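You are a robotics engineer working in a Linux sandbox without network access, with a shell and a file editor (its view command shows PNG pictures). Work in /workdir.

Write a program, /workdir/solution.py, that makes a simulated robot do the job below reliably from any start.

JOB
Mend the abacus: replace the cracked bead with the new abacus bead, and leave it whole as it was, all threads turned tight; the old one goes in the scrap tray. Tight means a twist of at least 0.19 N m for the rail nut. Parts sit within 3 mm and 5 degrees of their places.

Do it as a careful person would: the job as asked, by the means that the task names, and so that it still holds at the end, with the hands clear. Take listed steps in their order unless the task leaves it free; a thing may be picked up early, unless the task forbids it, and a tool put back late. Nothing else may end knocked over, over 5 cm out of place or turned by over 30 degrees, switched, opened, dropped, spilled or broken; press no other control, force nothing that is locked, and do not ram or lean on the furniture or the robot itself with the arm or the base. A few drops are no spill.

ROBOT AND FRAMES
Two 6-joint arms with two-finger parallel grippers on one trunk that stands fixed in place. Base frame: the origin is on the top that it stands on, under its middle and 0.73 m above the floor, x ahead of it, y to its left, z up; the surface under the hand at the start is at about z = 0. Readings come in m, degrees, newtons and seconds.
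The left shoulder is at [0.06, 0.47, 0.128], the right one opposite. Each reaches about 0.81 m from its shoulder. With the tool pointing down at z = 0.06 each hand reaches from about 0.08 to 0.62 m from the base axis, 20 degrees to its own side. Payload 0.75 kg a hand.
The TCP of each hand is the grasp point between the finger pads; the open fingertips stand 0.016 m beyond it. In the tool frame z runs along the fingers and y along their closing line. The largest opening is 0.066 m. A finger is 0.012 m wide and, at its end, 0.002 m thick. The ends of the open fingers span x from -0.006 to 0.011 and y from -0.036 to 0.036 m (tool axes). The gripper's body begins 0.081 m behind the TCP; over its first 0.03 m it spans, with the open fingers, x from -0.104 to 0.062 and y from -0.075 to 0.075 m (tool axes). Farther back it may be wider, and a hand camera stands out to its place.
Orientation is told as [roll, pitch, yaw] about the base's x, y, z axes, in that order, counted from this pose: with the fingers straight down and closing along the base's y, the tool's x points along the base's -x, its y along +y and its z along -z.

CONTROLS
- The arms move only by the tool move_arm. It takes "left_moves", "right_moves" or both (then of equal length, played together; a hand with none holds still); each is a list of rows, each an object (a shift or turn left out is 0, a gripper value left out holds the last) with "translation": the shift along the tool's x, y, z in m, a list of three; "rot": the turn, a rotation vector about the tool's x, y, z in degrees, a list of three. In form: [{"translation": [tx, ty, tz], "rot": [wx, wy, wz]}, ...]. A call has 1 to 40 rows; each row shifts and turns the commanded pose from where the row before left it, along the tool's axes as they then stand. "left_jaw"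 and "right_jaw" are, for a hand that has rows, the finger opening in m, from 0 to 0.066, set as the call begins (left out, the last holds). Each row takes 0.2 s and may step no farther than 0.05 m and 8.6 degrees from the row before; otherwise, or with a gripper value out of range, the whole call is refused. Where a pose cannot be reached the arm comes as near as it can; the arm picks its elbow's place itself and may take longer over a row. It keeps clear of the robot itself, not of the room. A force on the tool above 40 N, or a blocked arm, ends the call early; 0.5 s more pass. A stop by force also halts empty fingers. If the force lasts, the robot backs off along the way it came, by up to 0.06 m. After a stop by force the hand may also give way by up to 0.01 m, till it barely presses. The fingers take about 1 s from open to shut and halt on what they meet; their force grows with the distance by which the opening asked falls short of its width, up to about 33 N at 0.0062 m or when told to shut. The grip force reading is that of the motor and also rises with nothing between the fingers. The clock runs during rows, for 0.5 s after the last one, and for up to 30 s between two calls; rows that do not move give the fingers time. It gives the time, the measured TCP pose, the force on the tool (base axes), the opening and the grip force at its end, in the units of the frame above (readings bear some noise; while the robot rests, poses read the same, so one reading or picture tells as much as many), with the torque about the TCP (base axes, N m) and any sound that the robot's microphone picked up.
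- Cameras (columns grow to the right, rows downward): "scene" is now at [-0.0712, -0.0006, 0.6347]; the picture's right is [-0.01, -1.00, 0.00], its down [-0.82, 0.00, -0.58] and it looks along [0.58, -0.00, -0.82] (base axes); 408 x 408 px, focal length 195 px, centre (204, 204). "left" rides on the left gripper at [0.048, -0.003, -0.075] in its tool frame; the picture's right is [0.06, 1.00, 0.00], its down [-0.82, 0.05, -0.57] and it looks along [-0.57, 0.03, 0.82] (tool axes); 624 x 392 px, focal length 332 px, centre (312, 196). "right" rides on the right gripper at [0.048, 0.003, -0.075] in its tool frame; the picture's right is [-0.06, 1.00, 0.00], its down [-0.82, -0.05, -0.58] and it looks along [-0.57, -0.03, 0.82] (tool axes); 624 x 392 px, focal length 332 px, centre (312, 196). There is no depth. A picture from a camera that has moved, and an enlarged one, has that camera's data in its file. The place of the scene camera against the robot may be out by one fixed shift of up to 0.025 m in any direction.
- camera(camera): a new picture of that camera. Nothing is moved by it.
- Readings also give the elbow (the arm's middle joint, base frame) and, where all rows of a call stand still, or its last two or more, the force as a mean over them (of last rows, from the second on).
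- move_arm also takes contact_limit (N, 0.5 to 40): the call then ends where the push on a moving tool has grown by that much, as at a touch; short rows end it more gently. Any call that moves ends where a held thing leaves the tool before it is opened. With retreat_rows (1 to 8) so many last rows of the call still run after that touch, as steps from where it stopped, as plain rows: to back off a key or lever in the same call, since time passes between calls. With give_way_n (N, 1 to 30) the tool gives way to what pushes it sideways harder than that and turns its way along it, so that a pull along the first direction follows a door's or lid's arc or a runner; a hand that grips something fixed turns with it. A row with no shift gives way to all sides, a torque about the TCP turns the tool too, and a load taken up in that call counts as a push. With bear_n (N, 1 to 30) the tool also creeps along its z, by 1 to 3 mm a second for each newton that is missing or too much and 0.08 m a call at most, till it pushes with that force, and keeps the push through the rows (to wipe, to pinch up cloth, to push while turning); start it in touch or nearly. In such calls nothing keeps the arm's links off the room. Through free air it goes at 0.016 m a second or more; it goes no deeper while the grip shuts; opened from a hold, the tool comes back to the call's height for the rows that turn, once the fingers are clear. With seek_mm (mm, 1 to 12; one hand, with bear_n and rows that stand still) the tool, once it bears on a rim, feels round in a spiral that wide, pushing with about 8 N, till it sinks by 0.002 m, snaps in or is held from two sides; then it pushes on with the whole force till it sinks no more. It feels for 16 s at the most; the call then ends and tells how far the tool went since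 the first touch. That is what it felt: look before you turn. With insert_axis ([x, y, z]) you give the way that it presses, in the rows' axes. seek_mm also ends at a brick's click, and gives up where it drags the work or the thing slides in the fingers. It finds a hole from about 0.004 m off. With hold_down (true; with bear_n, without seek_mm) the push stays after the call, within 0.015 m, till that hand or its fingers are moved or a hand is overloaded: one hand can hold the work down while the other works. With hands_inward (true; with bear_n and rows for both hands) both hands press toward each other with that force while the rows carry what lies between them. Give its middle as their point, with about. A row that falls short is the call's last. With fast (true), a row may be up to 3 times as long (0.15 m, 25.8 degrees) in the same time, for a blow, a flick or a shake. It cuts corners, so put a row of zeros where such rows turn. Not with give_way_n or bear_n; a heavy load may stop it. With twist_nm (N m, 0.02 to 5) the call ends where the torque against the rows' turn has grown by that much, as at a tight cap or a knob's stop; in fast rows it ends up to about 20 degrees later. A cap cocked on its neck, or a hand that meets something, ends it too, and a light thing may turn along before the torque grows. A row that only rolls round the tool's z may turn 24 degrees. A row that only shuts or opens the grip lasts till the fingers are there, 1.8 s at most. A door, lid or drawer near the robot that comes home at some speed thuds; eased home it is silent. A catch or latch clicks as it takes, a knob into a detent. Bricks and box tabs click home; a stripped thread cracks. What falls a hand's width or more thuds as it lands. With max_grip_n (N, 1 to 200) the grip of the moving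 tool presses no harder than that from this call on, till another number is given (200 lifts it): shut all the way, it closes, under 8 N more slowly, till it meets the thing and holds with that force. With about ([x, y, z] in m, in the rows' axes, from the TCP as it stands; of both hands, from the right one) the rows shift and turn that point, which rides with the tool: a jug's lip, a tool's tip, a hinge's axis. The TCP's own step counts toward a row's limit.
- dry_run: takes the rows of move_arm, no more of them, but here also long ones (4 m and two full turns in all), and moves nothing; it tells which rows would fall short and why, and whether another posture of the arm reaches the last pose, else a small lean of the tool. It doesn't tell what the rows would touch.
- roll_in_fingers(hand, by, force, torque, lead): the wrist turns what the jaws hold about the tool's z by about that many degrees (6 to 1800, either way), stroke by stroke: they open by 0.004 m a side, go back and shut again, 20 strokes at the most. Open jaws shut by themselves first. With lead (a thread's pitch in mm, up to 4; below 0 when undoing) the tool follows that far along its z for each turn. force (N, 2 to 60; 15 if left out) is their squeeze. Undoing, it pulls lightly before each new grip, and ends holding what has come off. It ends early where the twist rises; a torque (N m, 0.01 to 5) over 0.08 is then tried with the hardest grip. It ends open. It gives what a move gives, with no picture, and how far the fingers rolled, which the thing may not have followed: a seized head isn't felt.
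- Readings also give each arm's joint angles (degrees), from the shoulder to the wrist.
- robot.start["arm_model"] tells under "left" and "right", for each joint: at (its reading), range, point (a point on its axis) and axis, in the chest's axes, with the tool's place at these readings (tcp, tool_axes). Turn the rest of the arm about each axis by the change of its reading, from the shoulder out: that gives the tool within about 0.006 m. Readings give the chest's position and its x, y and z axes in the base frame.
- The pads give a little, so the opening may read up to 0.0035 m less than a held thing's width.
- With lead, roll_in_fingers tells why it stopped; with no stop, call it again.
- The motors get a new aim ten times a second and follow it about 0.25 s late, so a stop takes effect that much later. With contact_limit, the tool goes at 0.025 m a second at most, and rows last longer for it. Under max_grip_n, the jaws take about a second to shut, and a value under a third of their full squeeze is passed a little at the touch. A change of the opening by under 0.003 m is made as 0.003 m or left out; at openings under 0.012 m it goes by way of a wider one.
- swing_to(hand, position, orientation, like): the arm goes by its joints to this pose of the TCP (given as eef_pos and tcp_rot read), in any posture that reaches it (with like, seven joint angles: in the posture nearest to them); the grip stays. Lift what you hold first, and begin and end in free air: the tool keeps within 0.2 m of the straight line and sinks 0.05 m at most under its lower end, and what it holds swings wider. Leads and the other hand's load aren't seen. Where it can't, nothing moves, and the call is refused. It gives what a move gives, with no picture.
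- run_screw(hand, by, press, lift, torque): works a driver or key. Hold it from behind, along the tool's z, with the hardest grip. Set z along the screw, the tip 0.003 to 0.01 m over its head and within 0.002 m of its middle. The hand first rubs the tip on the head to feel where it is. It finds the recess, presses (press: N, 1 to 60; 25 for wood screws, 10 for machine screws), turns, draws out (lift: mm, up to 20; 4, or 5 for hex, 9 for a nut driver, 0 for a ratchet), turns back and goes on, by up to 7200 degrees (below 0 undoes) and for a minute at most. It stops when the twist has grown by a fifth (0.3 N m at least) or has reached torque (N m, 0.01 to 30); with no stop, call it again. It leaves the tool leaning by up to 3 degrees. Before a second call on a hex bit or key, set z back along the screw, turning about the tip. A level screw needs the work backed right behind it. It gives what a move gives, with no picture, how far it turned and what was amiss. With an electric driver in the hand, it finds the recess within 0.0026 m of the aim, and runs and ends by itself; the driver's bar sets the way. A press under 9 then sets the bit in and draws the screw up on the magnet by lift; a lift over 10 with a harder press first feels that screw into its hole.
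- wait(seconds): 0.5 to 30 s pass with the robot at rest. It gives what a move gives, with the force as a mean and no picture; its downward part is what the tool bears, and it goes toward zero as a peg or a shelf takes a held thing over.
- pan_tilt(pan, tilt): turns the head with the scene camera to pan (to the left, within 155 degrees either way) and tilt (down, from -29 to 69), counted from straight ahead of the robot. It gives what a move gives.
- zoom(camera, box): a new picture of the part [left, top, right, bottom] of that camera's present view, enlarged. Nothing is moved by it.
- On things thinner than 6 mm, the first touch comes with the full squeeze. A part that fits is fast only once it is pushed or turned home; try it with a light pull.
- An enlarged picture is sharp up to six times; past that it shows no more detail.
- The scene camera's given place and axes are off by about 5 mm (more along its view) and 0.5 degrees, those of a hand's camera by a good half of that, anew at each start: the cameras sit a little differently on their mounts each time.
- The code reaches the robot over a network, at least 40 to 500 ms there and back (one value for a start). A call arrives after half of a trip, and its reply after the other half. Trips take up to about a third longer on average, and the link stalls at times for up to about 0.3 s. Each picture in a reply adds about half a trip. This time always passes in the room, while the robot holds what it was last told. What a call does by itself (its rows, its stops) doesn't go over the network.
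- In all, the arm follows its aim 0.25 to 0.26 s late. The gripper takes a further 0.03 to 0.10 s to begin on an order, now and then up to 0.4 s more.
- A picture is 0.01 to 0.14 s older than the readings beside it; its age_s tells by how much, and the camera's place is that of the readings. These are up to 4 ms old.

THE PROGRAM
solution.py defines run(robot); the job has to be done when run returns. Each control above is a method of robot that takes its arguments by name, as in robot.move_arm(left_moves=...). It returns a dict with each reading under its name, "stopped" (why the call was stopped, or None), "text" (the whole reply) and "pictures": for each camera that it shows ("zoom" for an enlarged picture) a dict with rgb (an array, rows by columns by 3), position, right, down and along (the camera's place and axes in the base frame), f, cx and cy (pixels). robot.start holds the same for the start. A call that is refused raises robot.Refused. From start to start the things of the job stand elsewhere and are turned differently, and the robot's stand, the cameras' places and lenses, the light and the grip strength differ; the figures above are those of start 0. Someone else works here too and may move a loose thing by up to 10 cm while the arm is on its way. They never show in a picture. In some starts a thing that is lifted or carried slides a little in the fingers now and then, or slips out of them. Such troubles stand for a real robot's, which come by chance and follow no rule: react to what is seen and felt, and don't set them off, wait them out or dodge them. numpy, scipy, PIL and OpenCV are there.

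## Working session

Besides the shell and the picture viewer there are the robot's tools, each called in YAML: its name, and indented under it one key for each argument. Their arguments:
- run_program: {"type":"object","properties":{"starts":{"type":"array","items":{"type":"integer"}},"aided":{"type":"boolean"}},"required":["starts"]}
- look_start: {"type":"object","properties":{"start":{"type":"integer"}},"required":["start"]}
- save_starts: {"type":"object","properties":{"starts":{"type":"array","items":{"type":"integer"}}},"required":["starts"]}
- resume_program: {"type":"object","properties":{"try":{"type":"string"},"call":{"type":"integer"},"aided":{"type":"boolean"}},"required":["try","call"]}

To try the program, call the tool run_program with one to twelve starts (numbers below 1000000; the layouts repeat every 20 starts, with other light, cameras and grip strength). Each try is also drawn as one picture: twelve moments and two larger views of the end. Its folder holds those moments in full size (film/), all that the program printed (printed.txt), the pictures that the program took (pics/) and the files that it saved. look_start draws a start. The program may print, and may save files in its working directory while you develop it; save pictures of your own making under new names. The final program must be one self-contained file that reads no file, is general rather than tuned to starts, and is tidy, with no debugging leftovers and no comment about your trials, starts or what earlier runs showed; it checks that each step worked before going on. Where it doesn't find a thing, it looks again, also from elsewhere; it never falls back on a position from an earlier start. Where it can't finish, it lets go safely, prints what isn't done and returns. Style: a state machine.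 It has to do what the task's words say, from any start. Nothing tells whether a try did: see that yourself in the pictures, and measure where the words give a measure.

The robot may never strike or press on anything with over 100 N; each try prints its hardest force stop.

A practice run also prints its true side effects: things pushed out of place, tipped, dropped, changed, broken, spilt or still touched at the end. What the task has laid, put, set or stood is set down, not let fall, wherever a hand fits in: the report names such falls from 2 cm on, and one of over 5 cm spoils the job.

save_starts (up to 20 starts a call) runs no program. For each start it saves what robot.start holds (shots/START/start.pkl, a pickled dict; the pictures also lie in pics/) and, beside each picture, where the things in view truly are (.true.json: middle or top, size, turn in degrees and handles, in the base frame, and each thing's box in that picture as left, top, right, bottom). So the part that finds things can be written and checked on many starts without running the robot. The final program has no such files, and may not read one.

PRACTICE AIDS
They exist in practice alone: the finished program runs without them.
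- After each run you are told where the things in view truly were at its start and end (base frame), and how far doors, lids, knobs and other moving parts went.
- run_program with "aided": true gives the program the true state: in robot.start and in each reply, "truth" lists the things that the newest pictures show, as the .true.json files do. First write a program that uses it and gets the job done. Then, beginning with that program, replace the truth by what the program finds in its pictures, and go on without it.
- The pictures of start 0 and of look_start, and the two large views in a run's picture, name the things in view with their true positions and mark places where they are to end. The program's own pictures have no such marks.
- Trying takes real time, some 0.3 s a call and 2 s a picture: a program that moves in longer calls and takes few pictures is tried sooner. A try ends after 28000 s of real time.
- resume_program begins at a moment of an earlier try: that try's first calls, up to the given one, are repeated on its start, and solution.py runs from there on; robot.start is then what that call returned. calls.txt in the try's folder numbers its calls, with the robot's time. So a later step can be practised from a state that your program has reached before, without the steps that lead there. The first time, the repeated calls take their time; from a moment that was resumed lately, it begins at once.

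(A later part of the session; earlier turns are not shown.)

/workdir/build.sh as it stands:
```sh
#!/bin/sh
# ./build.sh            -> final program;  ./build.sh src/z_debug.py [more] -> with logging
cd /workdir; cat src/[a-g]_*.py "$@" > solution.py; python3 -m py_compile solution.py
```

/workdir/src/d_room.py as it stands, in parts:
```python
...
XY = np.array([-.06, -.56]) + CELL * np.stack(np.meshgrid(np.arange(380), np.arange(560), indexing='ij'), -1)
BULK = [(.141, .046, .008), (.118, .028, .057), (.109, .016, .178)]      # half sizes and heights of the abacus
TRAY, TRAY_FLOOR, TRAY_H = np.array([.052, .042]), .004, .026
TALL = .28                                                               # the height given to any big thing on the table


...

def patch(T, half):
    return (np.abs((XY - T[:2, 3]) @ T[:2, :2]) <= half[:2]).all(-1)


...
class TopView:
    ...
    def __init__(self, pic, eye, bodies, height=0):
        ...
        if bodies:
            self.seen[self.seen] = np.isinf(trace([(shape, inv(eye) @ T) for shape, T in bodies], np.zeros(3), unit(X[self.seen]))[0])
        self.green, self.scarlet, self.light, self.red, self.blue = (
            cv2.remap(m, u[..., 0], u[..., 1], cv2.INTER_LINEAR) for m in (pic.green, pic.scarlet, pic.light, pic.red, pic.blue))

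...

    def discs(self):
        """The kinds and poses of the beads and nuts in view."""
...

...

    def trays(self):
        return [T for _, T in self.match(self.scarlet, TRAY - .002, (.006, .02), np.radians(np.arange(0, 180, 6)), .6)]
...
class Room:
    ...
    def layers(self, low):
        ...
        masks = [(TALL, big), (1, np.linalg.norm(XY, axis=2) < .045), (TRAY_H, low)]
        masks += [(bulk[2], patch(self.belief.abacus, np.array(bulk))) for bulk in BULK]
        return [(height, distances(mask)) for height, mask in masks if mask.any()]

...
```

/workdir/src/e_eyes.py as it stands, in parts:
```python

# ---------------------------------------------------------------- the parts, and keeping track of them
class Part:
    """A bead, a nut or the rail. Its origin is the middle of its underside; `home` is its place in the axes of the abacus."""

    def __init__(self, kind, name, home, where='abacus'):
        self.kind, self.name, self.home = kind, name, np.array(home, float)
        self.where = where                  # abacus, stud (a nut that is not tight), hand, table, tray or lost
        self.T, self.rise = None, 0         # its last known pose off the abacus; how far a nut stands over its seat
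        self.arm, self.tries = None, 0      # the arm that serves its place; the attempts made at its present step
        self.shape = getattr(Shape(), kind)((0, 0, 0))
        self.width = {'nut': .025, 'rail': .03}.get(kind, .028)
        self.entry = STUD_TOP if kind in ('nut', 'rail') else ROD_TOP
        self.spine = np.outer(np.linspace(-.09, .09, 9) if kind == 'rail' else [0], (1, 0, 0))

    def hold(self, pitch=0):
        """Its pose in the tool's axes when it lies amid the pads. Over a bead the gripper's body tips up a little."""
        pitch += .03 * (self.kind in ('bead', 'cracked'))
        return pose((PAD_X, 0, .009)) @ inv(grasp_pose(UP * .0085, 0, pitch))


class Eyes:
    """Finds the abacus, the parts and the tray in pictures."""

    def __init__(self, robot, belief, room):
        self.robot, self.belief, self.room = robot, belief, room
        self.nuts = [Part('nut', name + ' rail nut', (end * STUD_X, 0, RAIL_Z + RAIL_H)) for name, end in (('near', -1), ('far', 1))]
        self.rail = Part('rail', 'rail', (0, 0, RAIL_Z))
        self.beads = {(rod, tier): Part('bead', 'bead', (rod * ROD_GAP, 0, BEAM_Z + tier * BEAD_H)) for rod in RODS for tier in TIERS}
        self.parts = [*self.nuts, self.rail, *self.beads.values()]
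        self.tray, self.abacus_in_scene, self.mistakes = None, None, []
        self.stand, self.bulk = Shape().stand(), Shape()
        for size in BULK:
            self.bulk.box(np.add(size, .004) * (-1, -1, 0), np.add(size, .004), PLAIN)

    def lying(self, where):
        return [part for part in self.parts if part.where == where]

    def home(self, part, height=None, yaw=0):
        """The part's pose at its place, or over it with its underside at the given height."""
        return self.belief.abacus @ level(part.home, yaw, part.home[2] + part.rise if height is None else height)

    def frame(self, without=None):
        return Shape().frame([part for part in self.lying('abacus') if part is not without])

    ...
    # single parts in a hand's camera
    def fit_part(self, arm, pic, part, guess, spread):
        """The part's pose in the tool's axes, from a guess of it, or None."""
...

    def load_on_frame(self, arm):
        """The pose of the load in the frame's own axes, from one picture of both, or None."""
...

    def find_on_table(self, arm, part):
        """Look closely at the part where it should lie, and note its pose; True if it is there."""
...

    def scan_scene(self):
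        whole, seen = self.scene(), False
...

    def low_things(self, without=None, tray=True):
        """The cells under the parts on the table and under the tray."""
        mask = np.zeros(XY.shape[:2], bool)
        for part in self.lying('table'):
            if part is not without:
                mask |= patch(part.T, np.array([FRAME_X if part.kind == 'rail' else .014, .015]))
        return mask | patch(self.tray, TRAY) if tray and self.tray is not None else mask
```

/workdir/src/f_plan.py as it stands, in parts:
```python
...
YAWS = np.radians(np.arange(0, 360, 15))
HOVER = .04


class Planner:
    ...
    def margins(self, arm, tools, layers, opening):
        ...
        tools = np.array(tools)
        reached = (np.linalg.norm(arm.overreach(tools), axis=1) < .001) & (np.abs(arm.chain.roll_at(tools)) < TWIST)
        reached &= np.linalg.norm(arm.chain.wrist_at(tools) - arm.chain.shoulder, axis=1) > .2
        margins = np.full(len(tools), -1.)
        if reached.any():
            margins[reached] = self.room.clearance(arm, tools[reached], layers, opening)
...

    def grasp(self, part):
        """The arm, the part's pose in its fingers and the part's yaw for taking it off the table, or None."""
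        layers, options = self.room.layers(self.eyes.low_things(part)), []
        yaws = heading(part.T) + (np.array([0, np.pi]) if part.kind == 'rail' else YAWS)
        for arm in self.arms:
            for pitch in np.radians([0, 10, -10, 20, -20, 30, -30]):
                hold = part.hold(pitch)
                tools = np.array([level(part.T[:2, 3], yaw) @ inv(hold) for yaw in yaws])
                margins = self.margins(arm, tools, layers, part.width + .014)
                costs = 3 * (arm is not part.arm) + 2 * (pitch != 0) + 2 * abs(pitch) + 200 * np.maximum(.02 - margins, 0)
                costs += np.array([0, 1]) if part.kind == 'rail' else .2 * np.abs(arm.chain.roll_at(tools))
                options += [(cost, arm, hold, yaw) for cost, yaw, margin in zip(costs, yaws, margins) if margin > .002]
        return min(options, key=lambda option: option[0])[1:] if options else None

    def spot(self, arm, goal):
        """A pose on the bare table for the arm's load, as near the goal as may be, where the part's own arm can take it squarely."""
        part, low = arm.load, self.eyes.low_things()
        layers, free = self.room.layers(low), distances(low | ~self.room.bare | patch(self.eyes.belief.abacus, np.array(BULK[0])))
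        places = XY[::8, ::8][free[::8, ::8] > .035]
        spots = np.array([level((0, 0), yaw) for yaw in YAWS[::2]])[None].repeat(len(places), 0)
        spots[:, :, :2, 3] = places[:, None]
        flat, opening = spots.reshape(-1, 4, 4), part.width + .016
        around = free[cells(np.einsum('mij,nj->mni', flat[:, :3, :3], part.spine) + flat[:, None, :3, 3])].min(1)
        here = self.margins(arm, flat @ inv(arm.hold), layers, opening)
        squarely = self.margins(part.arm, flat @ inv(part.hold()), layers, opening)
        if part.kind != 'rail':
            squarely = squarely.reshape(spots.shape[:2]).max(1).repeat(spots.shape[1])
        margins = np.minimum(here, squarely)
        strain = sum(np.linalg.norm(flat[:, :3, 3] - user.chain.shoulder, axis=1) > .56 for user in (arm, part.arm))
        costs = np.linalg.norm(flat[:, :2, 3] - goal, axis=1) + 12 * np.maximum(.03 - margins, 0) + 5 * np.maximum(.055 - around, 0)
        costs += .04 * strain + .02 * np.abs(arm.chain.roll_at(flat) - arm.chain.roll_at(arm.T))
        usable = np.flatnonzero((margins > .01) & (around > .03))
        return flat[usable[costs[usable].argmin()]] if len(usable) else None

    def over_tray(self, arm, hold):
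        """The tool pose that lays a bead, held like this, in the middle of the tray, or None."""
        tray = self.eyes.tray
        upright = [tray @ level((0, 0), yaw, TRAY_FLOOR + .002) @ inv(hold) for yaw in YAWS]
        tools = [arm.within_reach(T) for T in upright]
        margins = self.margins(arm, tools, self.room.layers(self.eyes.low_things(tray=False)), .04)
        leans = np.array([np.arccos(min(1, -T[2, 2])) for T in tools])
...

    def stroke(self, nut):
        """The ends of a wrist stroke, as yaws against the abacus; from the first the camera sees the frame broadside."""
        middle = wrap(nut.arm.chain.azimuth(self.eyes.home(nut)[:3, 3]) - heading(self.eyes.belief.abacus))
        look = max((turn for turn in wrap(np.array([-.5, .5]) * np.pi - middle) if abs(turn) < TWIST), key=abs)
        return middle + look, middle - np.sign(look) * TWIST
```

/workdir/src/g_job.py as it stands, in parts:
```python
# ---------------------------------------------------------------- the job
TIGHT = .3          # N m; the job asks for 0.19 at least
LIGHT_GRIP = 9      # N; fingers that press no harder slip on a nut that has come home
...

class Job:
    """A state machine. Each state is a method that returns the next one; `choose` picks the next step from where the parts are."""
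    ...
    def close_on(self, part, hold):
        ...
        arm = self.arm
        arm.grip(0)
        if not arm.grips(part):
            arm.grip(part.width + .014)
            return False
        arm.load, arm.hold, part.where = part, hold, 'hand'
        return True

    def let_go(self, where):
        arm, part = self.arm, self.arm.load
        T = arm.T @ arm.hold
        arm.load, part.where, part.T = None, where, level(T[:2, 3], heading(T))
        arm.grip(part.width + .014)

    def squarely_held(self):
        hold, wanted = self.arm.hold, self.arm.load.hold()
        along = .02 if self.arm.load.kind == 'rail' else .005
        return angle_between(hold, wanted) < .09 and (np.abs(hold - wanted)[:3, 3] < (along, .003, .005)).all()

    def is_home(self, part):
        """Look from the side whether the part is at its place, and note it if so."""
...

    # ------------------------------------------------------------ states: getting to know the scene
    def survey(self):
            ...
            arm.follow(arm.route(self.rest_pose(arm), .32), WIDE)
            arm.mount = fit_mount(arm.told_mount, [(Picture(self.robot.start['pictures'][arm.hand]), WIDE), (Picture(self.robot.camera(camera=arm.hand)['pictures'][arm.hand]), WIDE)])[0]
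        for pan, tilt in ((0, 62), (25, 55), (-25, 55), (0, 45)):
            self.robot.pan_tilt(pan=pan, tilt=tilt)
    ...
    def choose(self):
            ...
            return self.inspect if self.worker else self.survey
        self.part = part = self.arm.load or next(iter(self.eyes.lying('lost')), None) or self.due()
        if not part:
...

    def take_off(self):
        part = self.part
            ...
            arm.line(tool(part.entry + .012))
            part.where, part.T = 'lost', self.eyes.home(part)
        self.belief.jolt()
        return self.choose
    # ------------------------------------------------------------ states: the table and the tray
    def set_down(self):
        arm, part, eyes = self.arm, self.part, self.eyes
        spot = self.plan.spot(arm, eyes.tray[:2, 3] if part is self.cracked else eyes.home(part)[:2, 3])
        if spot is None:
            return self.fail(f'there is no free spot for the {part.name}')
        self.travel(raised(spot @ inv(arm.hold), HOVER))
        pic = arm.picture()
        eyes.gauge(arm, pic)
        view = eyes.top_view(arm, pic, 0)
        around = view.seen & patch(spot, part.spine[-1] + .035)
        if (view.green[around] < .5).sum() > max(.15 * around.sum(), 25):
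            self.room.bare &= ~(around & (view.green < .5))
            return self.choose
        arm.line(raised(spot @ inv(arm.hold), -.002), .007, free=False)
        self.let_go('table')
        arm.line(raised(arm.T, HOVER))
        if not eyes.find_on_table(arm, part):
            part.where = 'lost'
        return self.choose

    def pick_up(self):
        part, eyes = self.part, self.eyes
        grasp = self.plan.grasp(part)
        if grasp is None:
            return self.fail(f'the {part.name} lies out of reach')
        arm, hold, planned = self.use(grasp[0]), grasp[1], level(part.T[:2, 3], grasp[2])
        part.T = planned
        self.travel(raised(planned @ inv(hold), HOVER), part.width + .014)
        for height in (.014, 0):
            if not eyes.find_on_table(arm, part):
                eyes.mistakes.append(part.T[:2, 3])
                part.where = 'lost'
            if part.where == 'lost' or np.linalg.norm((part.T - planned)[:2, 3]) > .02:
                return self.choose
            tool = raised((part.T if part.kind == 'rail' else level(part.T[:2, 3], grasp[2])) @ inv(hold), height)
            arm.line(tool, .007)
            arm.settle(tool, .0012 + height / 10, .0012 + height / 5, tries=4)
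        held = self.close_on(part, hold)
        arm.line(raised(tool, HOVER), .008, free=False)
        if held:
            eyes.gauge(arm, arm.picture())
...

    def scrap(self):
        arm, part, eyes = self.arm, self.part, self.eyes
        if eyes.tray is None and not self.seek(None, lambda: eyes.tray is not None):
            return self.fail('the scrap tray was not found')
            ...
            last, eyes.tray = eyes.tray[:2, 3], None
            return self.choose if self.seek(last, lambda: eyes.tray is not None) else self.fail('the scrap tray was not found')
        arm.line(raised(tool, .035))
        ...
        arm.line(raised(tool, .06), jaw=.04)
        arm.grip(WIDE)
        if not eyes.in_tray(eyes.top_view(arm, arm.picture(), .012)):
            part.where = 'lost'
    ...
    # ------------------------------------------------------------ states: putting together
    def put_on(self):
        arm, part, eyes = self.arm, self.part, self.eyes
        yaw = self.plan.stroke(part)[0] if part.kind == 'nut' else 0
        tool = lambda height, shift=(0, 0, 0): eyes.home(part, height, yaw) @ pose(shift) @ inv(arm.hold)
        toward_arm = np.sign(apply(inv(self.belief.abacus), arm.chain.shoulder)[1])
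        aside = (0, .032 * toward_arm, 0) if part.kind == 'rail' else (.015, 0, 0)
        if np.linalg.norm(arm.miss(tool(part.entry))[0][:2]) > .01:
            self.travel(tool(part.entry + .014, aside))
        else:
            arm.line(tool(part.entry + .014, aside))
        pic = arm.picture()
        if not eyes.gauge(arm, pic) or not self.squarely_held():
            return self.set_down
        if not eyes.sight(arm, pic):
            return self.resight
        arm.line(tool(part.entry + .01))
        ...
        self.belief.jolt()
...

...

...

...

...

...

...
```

View /workdir/tmp/a.png

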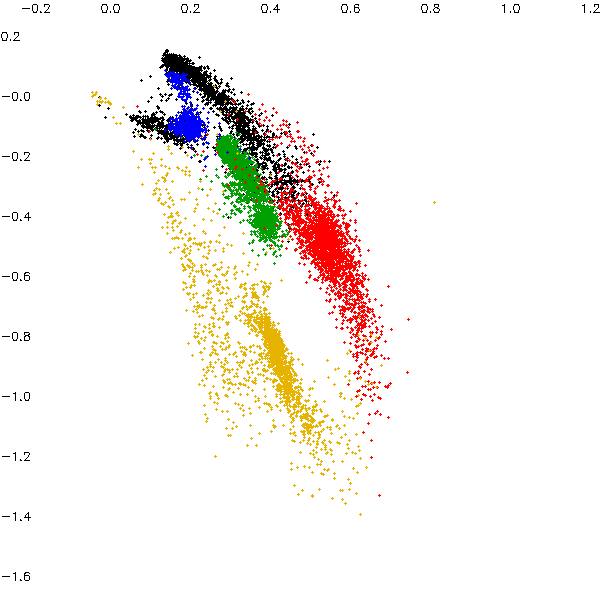

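```bash
cd /workdir; cat > tmp/ed.py <<'EOF'
def sub(f, a, b, n=1):
    s = open(f).read(); assert s.count(a) >= 1, (f, a[:70]); assert n == 0 or s.count(a) == n, (f, a[:70], s.count(a))
    open(f, 'w').write(s.replace(a, b))
def between(f, a, b, new):
    """replace from the start of a up to the start of b"""
    s = open(f).read(); assert s.count(a) == 1, (f, a, s.count(a)); i = s.index(a); j = len(s) if b is None else s.index(b, i + 1)
    open(f, 'w').write(s[:i] + new + s[j:])
EOF
python3 - <<'EOF'
exec(open('tmp/ed.py').read())
f = 'src/d_room.py'
sub(f, '''BULK = [(.141, .046, .008), (.118, .028, .057), (.109, .016, .178)]      # half sizes and heights of the abacus
TRAY, TRAY_FLOOR, TRAY_H = np.array([.052, .042]), .004, .026
TALL = .28                                                               # the height given to any big thing on the table
''', '''BOARD = np.array([.141, .046])
BULK = [(0, BOARD, .008), (0, (.107, .016), .178), (-.1, (.019, .028), .057), (.1, (.019, .028), .057)]      # middle, half size, height
TRAY, TRAY_FLOOR, TRAY_H = np.array([.052, .042]), .004, .026
TALL = .28      # the height given to any big thing on the table
''')
sub(f, '''def patch(T, half):
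    return (np.abs((XY - T[:2, 3]) @ T[:2, :2]) <= half[:2]).all(-1)
''', '''def patch(T, half, xy=XY):
    return (np.abs((xy - T[:2, 3]) @ T[:2, :2]) <= half).all(-1)
''')
sub(f, '''            self.seen[self.seen] = np.isinf(trace([(shape, inv(eye) @ T) for shape, T in bodies], np.zeros(3), unit(X[self.seen]))[0])
''', '''            depth = trace([(shape, inv(eye) @ T) for shape, T in bodies], np.zeros(3), unit(X[self.seen]))[0]
            self.seen[self.seen] = depth > np.linalg.norm(X[self.seen], axis=1)
''')
between(f, '    def discs(self):', '    def trays(self):', '''    def parts(self, kind):
        """Level poses wherever something has the colour and the size of such a part, the likeliest first."""
        other = (1 - self.green) * (1 - self.scarlet)
        if kind == 'rail':
            return [T for _, T in self.match(other * (self.blue > -.2), (FRAME_X, FRAME_Y - .002), (.012, .022), np.radians(np.arange(0, 180, 4)), .68)]
        brass = (-self.blue > 1.45 * self.red) & (self.blue < -.33)
        colour = {'nut': brass, 'bead': (self.red > .45) & (self.blue < -.22) & ~brass,
                  'cracked': (np.abs(self.red - .19) < .08) & (np.abs(self.blue + .04) < .15) & (np.abs(self.light + .8) < .75)}[kind]
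        around = cv2.blur((self.seen * (1 - other)).astype(np.float32), (29, 29))
        return [T for _, T in self.match(other * colour, .011, (.009, .016), [0], .45) if around[cells(T[:3, 3])] > .08]

''')
sub(f, '''        masks += [(bulk[2], patch(self.belief.abacus, np.array(bulk))) for bulk in BULK]
''', '''        masks += [(height, patch(self.belief.abacus @ pose((x, 0, 0)), half)) for x, half, height in BULK]
''')

f = 'src/e_eyes.py'
between(f, '# ---------------------------------------------------------------- the parts', 'class Eyes:', '''# ---------------------------------------------------------------- the parts, and keeping track of them
MIDDLE = UP * .0085      # the point of a part by which it is gripped


class Part:
    """A bead, a nut or the rail. Its origin is the middle of its underside; `home` is its place in the axes of the abacus."""

    def __init__(self, kind, name, home, where='abacus'):
        self.kind, self.name, self.home = kind, name, np.array(home, float)
        self.where = where                  # abacus, stud (a nut that is not tight), hand, lying, tray or lost
        self.T, self.tilt = None, 0         # the level pose of the spot where it was last known, and its lean toward x there
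        self.upright = False                # whether it is known to have been put down upright
        self.rise = 0                       # how far a nut stands over its seat
        self.arm = None                     # the arm that serves its place
        self.tries = self.misses = 0        # the steps begun with it, and the failures to put it on
        self.shape = getattr(Shape(), kind)((0, 0, 0))
        self.width = {'nut': .025, 'rail': .03}.get(kind, .028)
        self.entry = STUD_TOP if kind in ('nut', 'rail') else ROD_TOP
        self.spine = np.outer(np.linspace(-.09, .09, 9) if kind == 'rail' else [0], (1, 0, 0))

    def hold(self, pitch=0):
        """Its pose in the tool's axes when it lies amid the pads. Over a bead the gripper's body tips up a little."""
        pitch += .03 * (self.kind in ('bead', 'cracked'))
        return pose((PAD_X, 0, .009)) @ inv(grasp_pose(MIDDLE, 0, pitch))

    def height(self, tilt):
        """How high its middle lies when it rests with this lean."""
        return max(r * abs(np.sin(tilt)) + (MIDDLE[2] - z) * np.cos(tilt) for _, _, z, r in self.shape.rings + [[0, 0, 0, 0]])

    def lie(self, tilt):
        """Its pose against the spot on which it rests with this lean."""
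        return pose(UP * self.height(tilt), rot((0, tilt, 0))) @ pose(-MIDDLE)

    def lies(self):
        """The turns and leans in which it may have come to rest."""
        around = np.radians(np.arange(0, 360, 45))
        if self.kind == 'nut':
            return [(0, 0), (0, np.pi)] + [(turn, np.pi / 2) for turn in around]
        return [(0, 0)] + [(turn, tilt) for tilt, turns in ((.7, around), (np.pi / 2, around[:4])) for turn in turns if self.kind != 'rail']

    def note(self, T):
        """Remember that it rests in this pose."""
        middle, yaw = apply(T, MIDDLE), heading(T)
        self.tilt = np.arctan2(T[:3, 2] @ rot(UP * yaw)[:, 0], T[2, 2])
        self.T = level(middle, yaw, middle[2] - self.height(self.tilt))

    @property
    def round(self):
        """Whether it can be gripped from any side."""
        return self.kind != 'rail' and abs(np.sin(self.tilt)) < .2


''')
sub(f, '''        for size in BULK:
            self.bulk.box(np.add(size, .004) * (-1, -1, 0), np.add(size, .004), PLAIN)

    def lying(self, where):
''', '''        for x, (length, width), height in BULK:
            self.bulk.box((x - length - .004, -width - .004, -1), (x + length + .004, width + .004, height), PLAIN)

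    def those(self, where):
''')
s = open(f).read().replace('self.lying(', 'self.those(').replace("those('table')", "those('lying')"); open(f, 'w').write(s)
between(f, '    def home(self, part', '    def frame(self', '''    def home(self, part, height=None, yaw=None):
        """The part's pose at its place, or over it with its underside at the given height."""
        abacus = self.belief.abacus
        return level(apply(abacus, part.home), heading(abacus) if yaw is None else yaw, part.home[2] + part.rise if height is None else height)

''')
between(f, '    def fit_part(self', '    def load_on_frame', '''    def fit_part(self, arm, pic, part, guesses, spread, enough=1.6):
        """The part's pose in the tool's axes, from the first guess that fits well enough or else from the best, or None."""
        abacus = inv(arm.eye) @ self.belief.abacus
        others = [(self.stand, abacus), (self.frame(part), abacus)] + self.loose_bodies(arm, part)
        best, least = None, 1.17
        for guess in guesses:
            fit = Fit(pic, part.shape, inv(arm.mount) @ guess, spread(guess) if callable(spread) else spread, others, MIDDLE).search().refine()
            score = fit.share + fit.likeness() if fit.share > .55 and fit.count > 20 else 0
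            if score > least:
                best, least = arm.mount @ fit.T, score
            if score > enough:
                break
        return best

    def gauge(self, arm, pic):
        """Measure how the load lies in the fingers, where it may have slid or swung; True if it was seen."""
        down, turn = -arm.T[2, :3], .015 if arm.load.kind == 'rail' else 1e-4
        swung = [arm.hold @ pose(MIDDLE, rot((0, tilt, 0))) @ pose(-MIDDLE) for tilt in (-.3, .3)]
        hold = self.fit_part(arm, pic, arm.load, [arm.hold], [.002, .0007, .002, .015, .06, turn])
        if hold is None:
            hold = self.fit_part(arm, pic, arm.load, [pose(.009 * down) @ arm.hold, arm.hold] + swung, [.004, .0007, .004, .015, .15, turn])
        if hold is not None:
            arm.hold = hold
        return hold is not None

    def find_on_stud(self, arm, pic, nut):
        """Note the axis and the rise of a nut that sits on its stud; True if it was seen."""
        seen = self.fit_part(arm, pic, nut, [inv(arm.T) @ self.home(nut)], [.002, .002, .003, .02, .02, 1e-4])
        nut.note(self.home(nut) if seen is None else arm.T @ seen)
        nut.rise = nut.T[2, 3] - nut.home[2]
        return seen is not None

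    def find_on_abacus(self, arm, pic, part):
        """Note a lost part that has fallen back to its place, or that is perched over it."""
        heights = [part.home[2] + .004 * (part.kind == 'nut'), part.entry] + [part.entry - .01] * (part.kind == 'rail')
        guesses = [inv(arm.T) @ self.home(part, height) for height in heights]
        seen = self.fit_part(arm, pic, part, guesses, [.002, .002, .003, .02, .04, .02 if part.kind == 'rail' else 1e-4])
        if seen is not None:
            part.note(arm.T @ seen)
            off = np.abs(apply(inv(self.belief.abacus) @ arm.T @ seen, part.spine) - part.spine - part.home).max(0)
            if part.kind == 'nut':
                part.where, part.rise = 'stud' if (off < (.003, .003, .008)).all() else 'lying', off[2]
            else:
                part.where = 'abacus' if (off < .003).all() else 'lying'

''')
between(f, '    def find_on_table(self', '    def scan_scene', '''    def find_lying(self, arm, part):
        """Look closely at the part where it should lie, and note its pose; True if it is there."""
        pic, spot = arm.picture(), part.T
        self.room.note(self.top_view(arm, pic, 0))
        if spot[2, 3] < .02 and part.kind != 'rail':
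            found = [T[:2, 3] for T in self.strays(self.top_view(arm, pic, .009), part)] or [spot[:2, 3]]
            xy = min(found, key=lambda xy: np.linalg.norm(xy - spot[:2, 3]))
            spot = level(xy, heading(spot), self.floor(xy))
        lies = [(0, part.tilt)] + [lie for lie in part.lies() if lie != (0, part.tilt)]
        guesses = [inv(arm.T) @ spot @ level((0, 0), turn) @ part.lie(tilt) for turn, tilt in lies]
        yaw = .05 if part.kind == 'rail' else .25
        spread = lambda guess: np.hypot([.005, .005, .004, .01, .01, 1e-4], np.r_[0, 0, 0, yaw * self.turning(part, arm.T @ guess)])
        seen = self.fit_part(arm, pic, part, guesses, spread, 1.5 if part.upright else 2)
        if seen is None:
            return False
        part.note(arm.T @ seen)
        if spot[2, 3] == 0:
            T, _, H = arm.true(arm.q)
            self.belief.learn((H[2] + np.cross(H[3:].T, T[:3, :3] @ seen[:3, 3])[:, 2])[None], [-part.T[2, 3]], [[.001 ** 2]])
            part.note(arm.T @ seen)
            part.T[2, 3] = 0
        return True

    @staticmethod
    def turning(part, T):
        """How a turn about the upright shows in the part's own axes, leaving out a round part's spin."""
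        return np.abs(T[2, :3]) * (1, 1, part.kind == 'rail')

    # the table
    def floor(self, xy):
        if patch(self.belief.abacus, BOARD, xy):
            return BOARD_Z
        return TRAY_FLOOR if self.tray is not None and patch(self.tray, TRAY, xy) else 0

    def top_view(self, arm, pic, height):
        bodies = [(self.bulk, self.belief.abacus)] * (height < RAIL_Z) + ([(arm.load.shape, arm.T @ arm.hold)] if arm.load else [])
        return TopView(pic, arm.eye, bodies, height)

    def strays(self, view, part):
        """Those things in view that could be this part, as no other part is known to be there."""
        others = [other for other in self.parts if other is not part and other.kind in (part.kind, 'rail')]
        taken = [X[:2] for other in others if other.where == 'lying' for X in apply(other.T, other.spine)]
        taken += [self.home(nut)[:2, 3] for nut in self.nuts if nut.where in ('abacus', 'stud')]
        taken += [xy for xy in self.mistakes if sum(np.linalg.norm(xy - other) < .02 for other in self.mistakes) > 1]
        return [T for T in view.parts(part.kind) if all(np.linalg.norm(T[:2, 3] - xy) > .02 for xy in taken)]

    def scan(self, view_at):
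        """Take in the table, the tray and any lost part from a picture, given as top views by height; returns the cells seen."""
        floor = view_at(0)
        self.room.note(floor)
        for T in view_at(TRAY_H * .7).trays()[:1]:
            self.tray = T
        for part in self.those('lost'):
            for T in self.strays(view_at(.009), part)[:1]:
                flipped = part.T is not None and np.cos(heading(T) - heading(part.T)) < 0
                part.T, part.tilt = level(T[:2, 3], heading(T) + np.pi * flipped, self.floor(T[:2, 3])), 0
                part.where = 'tray' if part.kind == 'cracked' and part.T[2, 3] == TRAY_FLOOR else 'lying'
        return floor.seen

    def scan_hand(self, arm, pic):
        for nut in (nut for nut in self.nuts if nut.where == 'lost' and self.rail.where == 'abacus'):
            for T in self.strays(self.top_view(arm, pic, nut.home[2] + .01), nut):
                if patch(self.belief.abacus, (FRAME_X, FRAME_Y), T[:2, 3]):
                    nut.where, nut.T, nut.tilt = 'lying', raised(T, nut.home[2]), 0
        return self.scan(lambda height: self.top_view(arm, pic, height))

''')
between(f, '    def low_things', None, '''    def low_things(self, without=None, tray=True):
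        """The cells under the parts that lie about and under the wall of the tray."""
        mask = np.zeros(XY.shape[:2], bool)
        for part in self.those('lying'):
            if part is not without:
                mask |= patch(part.T, (FRAME_X if part.kind == 'rail' else .014, .015))
        return mask | patch(self.tray, TRAY) & ~patch(self.tray, TRAY - .005) if tray and self.tray is not None else mask
''')

f = 'src/f_plan.py'
sub(f, "HOVER = .04\n", "HOVER = .04\nPITCH = np.radians([-37, 42])      # how far the hand can pitch with its fingertips at the table\n")
between(f, "        reached = (np.linalg", "        if reached.any()", "        reached, margins = arm.reaches(tools), np.full(len(tools), -1.)\n")
between(f, '    def grasp(self', '    def over_tray', '''    def grasp(self, part):
        """For a part that lies about: the arm, the tool's pose against the part's spot and the part's pose in the fingers, or None."""
        under, floor, options = cells(part.T[:3, 3]), part.T[2, 3], []
        layers = [(floor - .006 if away[under] == 0 and height < floor + .02 else height, away)
                  for height, away in self.room.layers(self.eyes.low_things(part))]
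        for yaw in YAWS if part.round else (0, np.pi):
            tilt = part.tilt if part.round else part.tilt * np.cos(yaw)
            lie = level((0, 0), yaw) @ part.lie(tilt)
            pitches = np.r_[np.radians(np.arange(-30, 31, 10)), PITCH]
            grips = [raised(lie @ inv(part.hold(pitch + tilt)), max(0, MIDDLE[2] + .004 * abs(np.sin(pitch)) - part.height(tilt))) for pitch in pitches]
            askew = np.abs(wrap(pitches + tilt))
            for arm in self.arms:
                tools = part.T @ np.array(grips)
                margins = self.margins(arm, tools, layers, part.width + .014)
                costs = 3 * (arm is not part.arm) + 2 * (askew > .08) + (2 + 6 * (askew > .8)) * askew + 200 * np.maximum(.02 - margins, 0)
                costs += yaw / np.pi if part.kind == 'rail' else .2 * np.abs(arm.chain.roll_at(tools))
                options += [(cost, arm, grip, inv(grip) @ lie) for cost, grip, margin in zip(costs, grips, margins) if margin > .002]
        return min(options, key=lambda option: option[0])[1:] if options else None

    @staticmethod
    def landing(arm):
        """The lean with which the load is put down: upright if the hand can pitch that far, or else on its side."""
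        askew = np.arctan2(-arm.hold[0, 2], -arm.hold[2, 2])
        tilt = askew - np.clip(askew, *PITCH)
        return tilt if abs(tilt) < .45 else askew - np.clip(askew - np.sign(askew) * np.pi / 2, *PITCH)

    def spot(self, arm, goal):
        """A pose on the bare table for the arm's load, as near the goal as may be, where the part's own arm can take it squarely."""
        part, low = arm.load, self.eyes.low_things()
        layers, free = self.room.layers(low), distances(low | ~self.room.bare | patch(self.eyes.belief.abacus, BOARD))
        places = XY[::8, ::8][free[::8, ::8] > .035]
        spots = np.array([level((0, 0), yaw) for yaw in YAWS[::2]])[None].repeat(len(places), 0)
        spots[:, :, :2, 3] = places[:, None]
        flat, opening, tilt = spots.reshape(-1, 4, 4), part.width + .016, self.landing(arm)
        around = free[cells(np.einsum('mij,nj->mni', flat[:, :3, :3], part.spine) + flat[:, None, :3, 3])].min(1)
        tools = flat @ part.lie(tilt) @ inv(arm.hold)
        if abs(tilt) > 1:
            again = self.margins(arm, flat @ part.lie(tilt) @ inv(part.hold(tilt + PITCH[int(tilt < 0)])), layers, opening)
        else:
            again = self.margins(part.arm, flat @ inv(part.hold()), layers, opening)
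            if part.kind != 'rail':
                again = again.reshape(spots.shape[:2]).max(1).repeat(spots.shape[1])
        margins = np.minimum(self.margins(arm, tools, layers, opening), again)
        strain = sum(np.linalg.norm(flat[:, :3, 3] - user.chain.shoulder, axis=1) > .56 for user in (arm, part.arm))
        costs = np.linalg.norm(flat[:, :2, 3] - goal, axis=1) + 12 * np.maximum(.03 - margins, 0) + 5 * np.maximum(.055 - around, 0)
        costs += .04 * strain + .02 * np.abs(arm.chain.roll_at(tools) - arm.chain.roll_at(arm.T))
        usable = np.flatnonzero((margins > .01) & (around > .03))
        return flat[usable[costs[usable].argmin()]] @ part.lie(tilt) if len(usable) else None

''')
between(f, '    def stroke(self', None, '''    def stroke(self, nut):
        """The hand's heading for a broadside look at the nut, and the two ends of a wrist stroke, of which it is one."""
        middle = nut.arm.chain.azimuth(self.eyes.home(nut)[:3, 3])
        turns = wrap(heading(self.eyes.belief.abacus) + np.array([-.5, .5]) * np.pi - middle)
        look = max((turn for turn in turns if abs(turn) < TWIST), key=abs)
        return middle + look, *sorted((middle + look, middle - np.sign(look) * TWIST))
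''')
EOF
```

```text
(no output)
```

```bash
cd /workdir; python3 - <<'EOF'
exec(open('tmp/ed.py').read())
f = 'src/e_eyes.py'
sub(f, '''        middle, yaw = apply(T, MIDDLE), heading(T)
        self.tilt = np.arctan2(T[:3, 2] @ rot(UP * yaw)[:, 0], T[2, 2])
''', '''        middle, axis = apply(T, MIDDLE), T[:3, 2]
        yaw = np.arctan2(axis[1], axis[0]) if np.hypot(*axis[:2]) > .3 else heading(T)
        self.tilt = np.arctan2(axis @ rot(UP * yaw)[:, 0], axis[2])
''')
sub(f, "        self.upright = False                # whether it is known to have been put down upright\n", "        self.sure = False                   # whether that lean is known\n")
sub(f, '''        seen = self.fit_part(arm, pic, part, guesses, spread, 1.5 if part.upright else 2)
        if seen is None:
''', '''        seen = self.fit_part(arm, pic, part, guesses, spread, 1.5 if part.sure else 2)
        part.sure = seen is not None
        if seen is None:
''')
f = 'src/f_plan.py'
sub(f, "tilt = part.tilt if part.round else part.tilt * np.cos(yaw)", "tilt = np.pi * round(part.tilt / np.pi) if part.round else part.tilt * np.cos(yaw)")
sub(f, "height < floor + .02 else", "height < floor + .025 else")

f = 'src/g_job.py'
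between(f, 'TIGHT = .3 ', 'class Job:', '''TIGHT = .35         # N m; the job asks for 0.19 at least
LIGHT_GRIP = 9      # N; fingers that press no harder slip on a nut that has come home
NUT_JAW = .037
LEAD = .001 / (2 * np.pi)
FREE = .0053        # the rise at which a nut comes off its thread
MOST_TRIES = 30


''')
sub(f, '''        arm.grip(0)
        if not arm.grips(part):
            arm.grip(part.width + .014)
            return False
''', '''        arm.shut()
        if not arm.grips(part):
            arm.open(part.width + .014)
            return False
''')
between(f, '    def let_go(self', '    def squarely_held', '''    def let_go(self, where):
        arm, part = self.arm, self.arm.load
        part.note(arm.T @ arm.hold)
        arm.load, part.where, part.sure = None, where, where == 'lying' and abs(part.tilt) < .3
        if where == 'lying':
            part.T[2, 3], part.tilt = 0, part.tilt * (not part.sure)
        arm.open(part.width + .014)

''')
between(f, '    def is_home(self', '    # ------------------------------------------------------------ states: getting', '''    def nut_tool(self, yaw):
        """The tool pose that has the nut on the wrist's axis, and the fingertips well over the rail."""
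        nut = self.part
        return level(nut.T[:2, 3], yaw, nut.home[2] + max(nut.rise, .004)) @ inv(nut.hold()) @ pose((PAD_X, 0, 0))

    def sees_nut(self):
        """Measure where the nut stands on its stud; if it is not there, it counts as lost."""
        arm, nut = self.arm, self.part
        self.belief.jolt()
        pic = arm.picture()
        self.eyes.sight(arm, pic, nut)
        nut.where = 'stud' if self.eyes.find_on_stud(arm, pic, nut) else 'lost'
        return nut.where == 'stud'

    def reach_nut(self, yaw):
        """Bring the open fingers down round the nut; False if it is not on its stud."""
        arm, nut = self.use(self.part.arm), self.part
        nut.note(self.eyes.home(nut))
        if np.linalg.norm(arm.miss(self.nut_tool(yaw))[0] * (1, 1, 1, .03, .03, .03)) > .012:
            self.travel(raised(self.nut_tool(yaw), .022), NUT_JAW)
            if not self.sees_nut():
                return False
            arm.settle(raised(self.nut_tool(yaw), .022), .002, .006, tries=3)
            arm.line(self.nut_tool(yaw), .008)
        return self.sees_nut()

    def swing_open(self, yaw):
        """Swing the open fingers round the nut to this heading, with their tips kept over the rail."""
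        arm = self.arm
        if arm.width < NUT_JAW - .003:
            arm.open(NUT_JAW)
        if abs(wrap(yaw - heading(arm.T))) > .2:
            for _ in range(3):
                if arm.miss(self.nut_tool(yaw))[0][2] > self.part.rise.clip(.004) - .002:
                    arm.line(raised(arm.T, .005), free=False)
            arm.roll_to(yaw)

    def turn_nut(self, start, end, force=FULL_GRIP, push=0):
        """One stroke of the wrist, from one heading to another; the fingers stay shut."""
        arm = self.arm
        self.swing_open(start)
        arm.settle(self.nut_tool(start), .001, .0015, .03, .2, tries=4)
        arm.shut(force)
        if push:
            arm.line(raised(arm.T, -push), free=False)
        arm.roll_to(end)

''')
sub(f, '''            arm.mount = fit_mount(arm.told_mount, [(Picture(self.robot.start['pictures'][arm.hand]), WIDE), (Picture(self.robot.camera(camera=arm.hand)['pictures'][arm.hand]), WIDE)])[0]
''', '''            replies = self.robot.start, self.robot.camera(camera=arm.hand)
            arm.mount = fit_mount(arm.told_mount, [Picture(reply['pictures'][arm.hand]) for reply in replies], WIDE)
''')
between(f, "        self.part = part = self.arm.load or next(", '    def take_off(self)', '''        self.part = part = self.arm.load or next(iter(self.eyes.those('lost') + self.perched()), None) or self.due()
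        if not part:
            return self.check
        part.tries += 1
        if part.tries > MOST_TRIES:
            return self.fail(f'there were too many attempts with the {part.name}')
        if part.where == 'hand':
            if part is self.cracked:
                return self.scrap
            return self.put_on if part is self.due() and self.arm is part.arm and self.squarely_held() else self.set_down
        if part.where in ('lost', 'lying'):
            return self.search if part.where == 'lost' else self.pick_up
        if part.kind == 'nut':
            return self.unscrew if self.cracked.where == 'abacus' else self.screw_on
        return self.take_off

    def perched(self):
        """The parts that lie on top of the frame, in the way of the work."""
        return [part for part in self.eyes.those('lying') if part.T[2, 3] > .1]

    def seek(self, spots, found):
        """Look at some spots of the table, then over all of it, then into the corners left unseen, until `found` holds."""
        eyes, seen = self.eyes, np.zeros(XY.shape[:2], bool)
        wanted = np.min([np.linalg.norm(XY - arm.chain.shoulder[:2], axis=2) for arm in self.arms], 0) < .62
        for k in range(14):
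            if k == len(spots):
                self.travel(self.rest_pose(self.arm))
                seen |= ndimage.binary_erosion(eyes.scan_scene(), iterations=12)
            else:
                unseen = ndimage.gaussian_filter(1. * (wanted & ~seen & self.room.bare), 12)
                unseen += ndimage.gaussian_filter(1. * (wanted & ~seen & ~self.room.bare & ~self.room.taken), 12)
                if unseen.max() < .06:
                    break
                xy = spots[k] if k < len(spots) else XY[np.unravel_index(unseen.argmax(), unseen.shape)]
                seen |= np.linalg.norm(XY - xy, axis=2) < .03
                view = self.plan.table_view(xy, [self.arm] + [arm for arm in self.arms if arm is not self.arm and not self.arm.load])
                if view:
                    self.use(view[0])
                    self.travel(view[1], None if self.arm.load else WIDE)
                    seen |= ndimage.binary_erosion(eyes.scan_hand(self.arm, self.arm.picture()), iterations=7)
            if found():
                return True
        return False

    def search(self):
        """Look for a lost part: on the abacus if it was last there, then round where it was last known, then anywhere."""
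        part, eyes = self.part, self.eyes
        spots, home = [] if part.T is None else [part.T[:2, 3]], eyes.home(part)[:3, 3]
        if spots and np.linalg.norm(spots[0] - home[:2]) < .06:
            arm = self.use(part.arm)
            self.belief.jolt()
            views = self.plan.viewpoints(arm, home, .19, (.3, .1))
            for T in sorted(views, key=lambda T: round(abs(np.cos(heading(T) - heading(self.belief.abacus))) / .45))[:4:2]:
                self.travel(T, WIDE)
                pic = arm.picture()
                if eyes.sight(arm, pic):
                    eyes.find_on_abacus(arm, pic, part)
                eyes.scan_hand(arm, pic)
                if part.where != 'lost':
                    return self.choose
            spots = [apply(eyes.home(part), (0, side * .055, 0))[:2] for side in (-1, 1)]
        return self.choose if self.seek(spots, lambda: part.where != 'lost') else self.fail(f'the {part.name} was not found')

    # ------------------------------------------------------------ states: taking apart
    def unscrew(self):
        nut, (look, low, high) = self.part, self.plan.stroke(self.part)
        last = high if look > low else look + np.pi      # the last stroke ends with the camera broadside
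        if not self.reach_nut(look):
            return self.choose
        rise = nut.rise
        for _ in range(12):
            if rise + (last - low) * LEAD > FREE + .0005:
                break
            self.turn_nut(low, high)
            self.swing_open(look)
            if not self.sees_nut():
                return self.choose
            rise = (rise + (high - low) * LEAD + nut.rise) / 2
        self.turn_nut(low, last - 1)
        return self.lift_nut

    def lift_nut(self):
        """Lift the nut while turning on; if the frame comes along, put it back and let go."""
        arm, nut = self.arm, self.part
        if not arm.grips(nut):
            return self.recover
        start = arm.T @ pose(R=rot(-UP))
        arm.load, arm.hold, nut.where = nut, inv(arm.T) @ level(nut.T[:2, 3], heading(arm.T), nut.home[2] + FREE), 'hand'
        arm.line(raised(start, .011), free=False)
        seen = self.eyes.load_on_frame(arm)
        if seen is None or seen[2, 3] < nut.home[2] + FREE + .0025:
            arm.line(start, .004, free=False)
            if arm.slide_in(self.eyes.home(nut, nut.entry, heading(arm.T)) @ inv(arm.hold)):
                self.let_go('stud')
        arm.line(raised(start, .025), free=False)
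        self.belief.jolt()
        return self.choose

''')
sub(f, "            part.where, part.T = 'lost', self.eyes.home(part)\n        self.belief.jolt()", "            part.where, part.T = 'lost', self.eyes.home(part)\n        self.belief.jolt()")
between(f, '    def set_down(self)', '    def scrap(self)', '''    def set_down(self):
        arm, part, eyes = self.arm, self.part, self.eyes
        spot = self.plan.spot(arm, eyes.tray[:2, 3] if part is self.cracked and eyes.tray is not None else eyes.home(part)[:2, 3])
        if spot is None:
            return self.fail(f'there is no free spot for the {part.name}')
        self.travel(raised(spot @ inv(arm.hold), HOVER))
        pic, planned = arm.picture(), arm.hold
        eyes.gauge(arm, pic)
        view = eyes.top_view(arm, pic, 0)
        around = view.seen & patch(level(spot[:2, 3], heading(spot)), part.spine[-1, :2] + .035)
        if (view.green[around] < .5).sum() > max(.15 * around.sum(), 25):
            self.room.bare &= ~(around & (view.green < .5))
            return self.choose
        if angle_between(planned, arm.hold) > .15:
            return self.choose
        arm.line(raised(spot @ inv(arm.hold), -.002), .007, free=False)
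        for _ in range(3):
            if arm.miss(spot @ inv(arm.hold))[0][2] < -.002:
                arm.line(raised(arm.T, -.004), free=False)
        self.let_go('lying')
        arm.line(raised(arm.T, HOVER))
        if not eyes.find_lying(arm, part):
            part.where = 'lost'
        return self.choose

    def pick_up(self):
        part, eyes = self.part, self.eyes
        grasp = self.plan.grasp(part)
        if grasp is None:
            return self.look_closer
        (arm, grip, hold), planned = grasp, (part.T, part.tilt)
        self.use(arm)
        self.travel(raised(part.T @ grip, HOVER), part.width + .014)
        for height in (.014, 0):
            if not self.finds_lying():
                return self.choose
            moved = gap(part.T, planned[0])
            if np.linalg.norm(moved[:3]) > .02 or abs(moved[5]) > .3 or abs(wrap(part.tilt - planned[1])) > .3:
                return self.choose
            tool = raised(part.T @ grip, height)
            arm.line(tool, .007)
            arm.settle(tool, .0012 + height / 10, .0012 + height / 5, tries=4)
        held = self.close_on(part, hold)
        arm.line(raised(tool, HOVER), .008, free=False)
        if held:
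            eyes.gauge(arm, arm.picture())
        else:
            part.sure = False
        return self.choose

    def finds_lying(self):
        if self.eyes.find_lying(self.arm, self.part):
            return True
        self.eyes.mistakes.append(self.part.T[:2, 3])
        self.part.where = 'lost'
        return False

    def look_closer(self):
        """A part seems to lie where it cannot be taken; see whether that is so."""
        part = self.part
        view = None if part.sure else self.plan.table_view(part.T[:2, 3], self.arms)
        if not view:
            return self.fail(f'the {part.name} lies out of reach')
        self.use(view[0])
        self.travel(view[1], WIDE)
        self.finds_lying()
        return self.choose

''')
sub(f, "not self.seek(None, lambda", "not self.seek([], lambda")
sub(f, "if self.seek(last, lambda: eyes.tray", "if self.seek([last], lambda: eyes.tray")
sub(f, "        arm.grip(WIDE)\n", "        arm.open(WIDE)\n")
between(f, '    def put_on(self)', '    def has_sunk', '''    def put_on(self):
        arm, part, eyes = self.arm, self.part, self.eyes
        yaw = self.plan.stroke(part)[0] if part.kind == 'nut' else None
        tool = lambda height, shift=(0, 0, 0): eyes.home(part, height, yaw) @ pose(shift) @ inv(arm.hold)
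        toward_arm = np.sign(apply(inv(self.belief.abacus), arm.chain.shoulder)[1])
        aside = (0, .032 * toward_arm, 0) if part.kind == 'rail' else (.015, 0, 0)
        if np.linalg.norm(arm.miss(tool(part.entry))[0][:2]) > .01:
            self.travel(tool(part.entry + .016, aside))
        else:
            arm.line(tool(part.entry + .016, aside))
        pic = arm.picture()
        if not eyes.gauge(arm, pic) or not self.squarely_held():
            return self.set_down
        if not eyes.sight(arm, pic):
            return self.resight
        arm.line(tool(part.entry + .009))
        if not eyes.gauge(arm, arm.picture()) or not self.squarely_held():
            return self.set_down
        if part.kind == 'rail':
            arm.settle(tool(part.entry + .004), .0006, .0015, .012, .003, tries=8)
        else:
            arm.settle(tool(part.entry + .004), .001, .0015, .02, .1, tries=3)
        arm.line(tool(part.entry - .004), .003, free=False)
        self.belief.jolt()
        seat = part.home[2] + {'nut': FREE, 'rail': 0}.get(part.kind, .004)
        if arm.slide_in(tool(part.entry)) and self.has_sunk(part.entry - .002):
            arm.line(tool(seat - .002), .005, free=False)
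            if self.has_sunk(seat + (.002 if part.kind == 'rail' else .004)):
                part.rise = FREE * (part.kind == 'nut')
                self.let_go('stud' if part.kind == 'nut' else 'abacus')
                if part.kind != 'nut':
                    arm.line(raised(arm.T, part.entry + .012 - part.home[2]))
                return self.choose
        arm.line(tool(part.entry + .012), .005, free=False)
        part.misses += 1
        return self.choose if part.misses % 3 else self.set_down

''')
between(f, '    def screw_on(self)', '    # ------------------------------------------------------------ states: trouble', '''    def screw_on(self):
        """Run the nut down with a light grip, and on for two strokes from where it looks nearly seated."""
        nut, (look, low, high), seated = self.part, self.plan.stroke(self.part), 0
        if not self.reach_nut(look):
            return self.choose
        for _ in range(14):
            seated += nut.rise < .0012
            if seated == 3:
                break
            self.turn_nut(high, low, LIGHT_GRIP, push=.002 * (nut.rise > FREE - .0008))
            self.swing_open(look)
            if not self.sees_nut():
                return self.choose
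        return self.tighten if nut.rise < .003 else self.choose

    def tighten(self):
        arm, nut, (look, low, high) = self.arm, self.part, self.plan.stroke(self.part)
        self.swing_open((low + high) / 2)
        arm.settle(self.nut_tool((low + high) / 2), .0008, .0012, .03, .3)
        held = arm.wring(TIGHT)
        arm.line(raised(arm.T, .022), jaw=NUT_JAW, free=False)
        arm.set_aim()
        self.travel(raised(self.nut_tool(look), .022))
        if self.sees_nut() and held and nut.rise < .002:
            nut.where, nut.rise = 'abacus', 0
        return self.choose

''')
sub(f, "                arm.grip(max(arm.width, self.part.width + .014))", "                arm.open(max(arm.width, self.part.width + .014))")
sub(f, '''    def check(self):
        return self.finish
''', '''    def check(self):
        """Look the abacus over: no bead may be pale or missing."""
        arm, eyes = self.use(self.worker), self.eyes
        for T in self.broadside_views()[:4]:
            self.travel(T, WIDE)
            pic = arm.picture()
            redness = eyes.redness(arm, pic) if eyes.sight(arm, pic) else {}
            if len(redness) > 15 and min(redness.values()) > .7 * np.median(list(redness.values())):
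                return self.finish
        return self.fail('the beads do not all show at their places')
''')
sub(f, "                self.let_go('table')\n        if arm:", "                self.let_go('lying')\n        if arm:")
sub(f, "            print(f'Not done, as {self.trouble}: ' + '; '.join(undone) + '.')", "            print('; '.join([f'Not done: {self.trouble}'] + undone) + '.')")
sub(f, "self.part.rise.clip(.004) - .002", "max(self.part.rise, .004) - .002")

f = 'src/z_debug.py'
sub(f, "_wrap(Arm, 'grip', lambda s, r, jaw, *a: LOG('    grip', jaw, a, 'w', s.width))", "_wrap(Arm, 'shut', lambda s, r, *a: LOG('    shut', a, 'w', s.width, 'z %.1f' % (1000 * s.T[2, 3])))\n_wrap(Arm, 'roll_to', lambda s, r, *a: LOG('    roll z %.1f J6 %.0f' % (1000 * s.T[2, 3], np.degrees(s.q[5]))))\n_wrap(Arm, 'wring', lambda s, r, *a: LOG('    wring', r, _D['last'].get('fingers rolled'), _D['last'].get('strokes'), 'z %.1f' % (1000 * s.T[2, 3])))\n_wrap(Arm, 'slide_in', lambda s, r, T: LOG('    slide', r, '%.1fs' % (_D['t'] - s._t), _mm(s._m[:3]), '->', _g(s.miss(s.within_reach(T))[0])), _settle0)")
sub(f, "    _D['t'] = reply.get('time_s', 0)\n", "    _D['t'] = reply.get('time_s', 0); _D['last'] = reply\n")
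sub(f, "None if r is None else _mm((inv(s.belief.abacus) @ r)[:3, 3] - nut.home)))", "r, _mm((inv(s.belief.abacus) @ nut.T)[:3, 3] - nut.home)))\n_wrap(Eyes, 'find_on_abacus', lambda s, r, arm, pic, part: LOG('    on_abacus', part.where, _mm(part.T[:3, 3])))")
sub(f, "_wrap(Eyes, 'find_on_table', lambda s, r, arm, part: LOG('    on_table', r, _mm(part.T[:2, 3]), '%.1f' % np.degrees(heading(part.T))))", "_wrap(Eyes, 'find_lying', lambda s, r, arm, part: LOG('    lying', r, _mm(part.T[:3, 3]), 'yaw %.1f tilt %.0f' % (np.degrees(heading(part.T)), np.degrees(part.tilt))))")
sub(f, "s.lying('table')", "s.those('lying')")
sub(f, "unscrew take_off", "unscrew lift_nut look_closer take_off")
sub(f, "np.array(BULK[0])", "BOARD")
sub(f, "lambda s, r: LOG('      like %.2f' % r) if r < .75 else None", "lambda s, r: LOG('      like %.2f' % r)")
sub(f, "(p.kind, p.where, p.home, p.rise, p.T)", "(p.kind, p.where, p.home, p.rise, p.T, p.tilt)")
EOF
./build.sh src/z_debug.py; python3 -m pyflakes solution.py 2>/dev/null | head; grep -n "\.grip(\|'table'\|is_home\|find_on_table\|discs\|\.rails" src/[a-g]*.py; sed -n '/def due/,/def choose/p;/def recover/,/def check/p' src/g_job.py
```

```text
    def due(self):
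        """The part that the job goes on with, or None when all is in place."""
        if self.cracked.where == 'abacus':
            return next(part for part in self.removal if part.where in ('abacus', 'stud'))
        if self.cracked.where != 'tray':
            return self.cracked
        return next((part for part in self.assembly if part.where != 'abacus'), None)

    def choose(self):
    def recover(self):
        """After a stop: see whether the load is still there, and back off upward."""
        for arm in self.arms:
            arm.read(self.robot.wait(seconds=.5))
        arm = self.arm
        if arm:
            if arm.load and not arm.grips(arm.load):
                self.let_go('lost')
            elif not arm.load and self.part:
                arm.open(max(arm.width, self.part.width + .014))
            on_frame = np.abs(apply(inv(self.belief.abacus), arm.T[:3, 3])[1]) < .02
            if arm.load and arm.load.kind == 'nut' and on_frame and self.cracked.where == 'abacus' and arm.T[2, 3] < STUD_TOP + .019:
                self.let_go('stud')
            arm.line(raised(arm.T, max(.03, on_frame * (.21 - arm.T[2, 3]))), free=False)
            arm.set_aim()
        self.belief.jolt()
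        return self.finish if self.trouble else self.choose

    def check(self):
```

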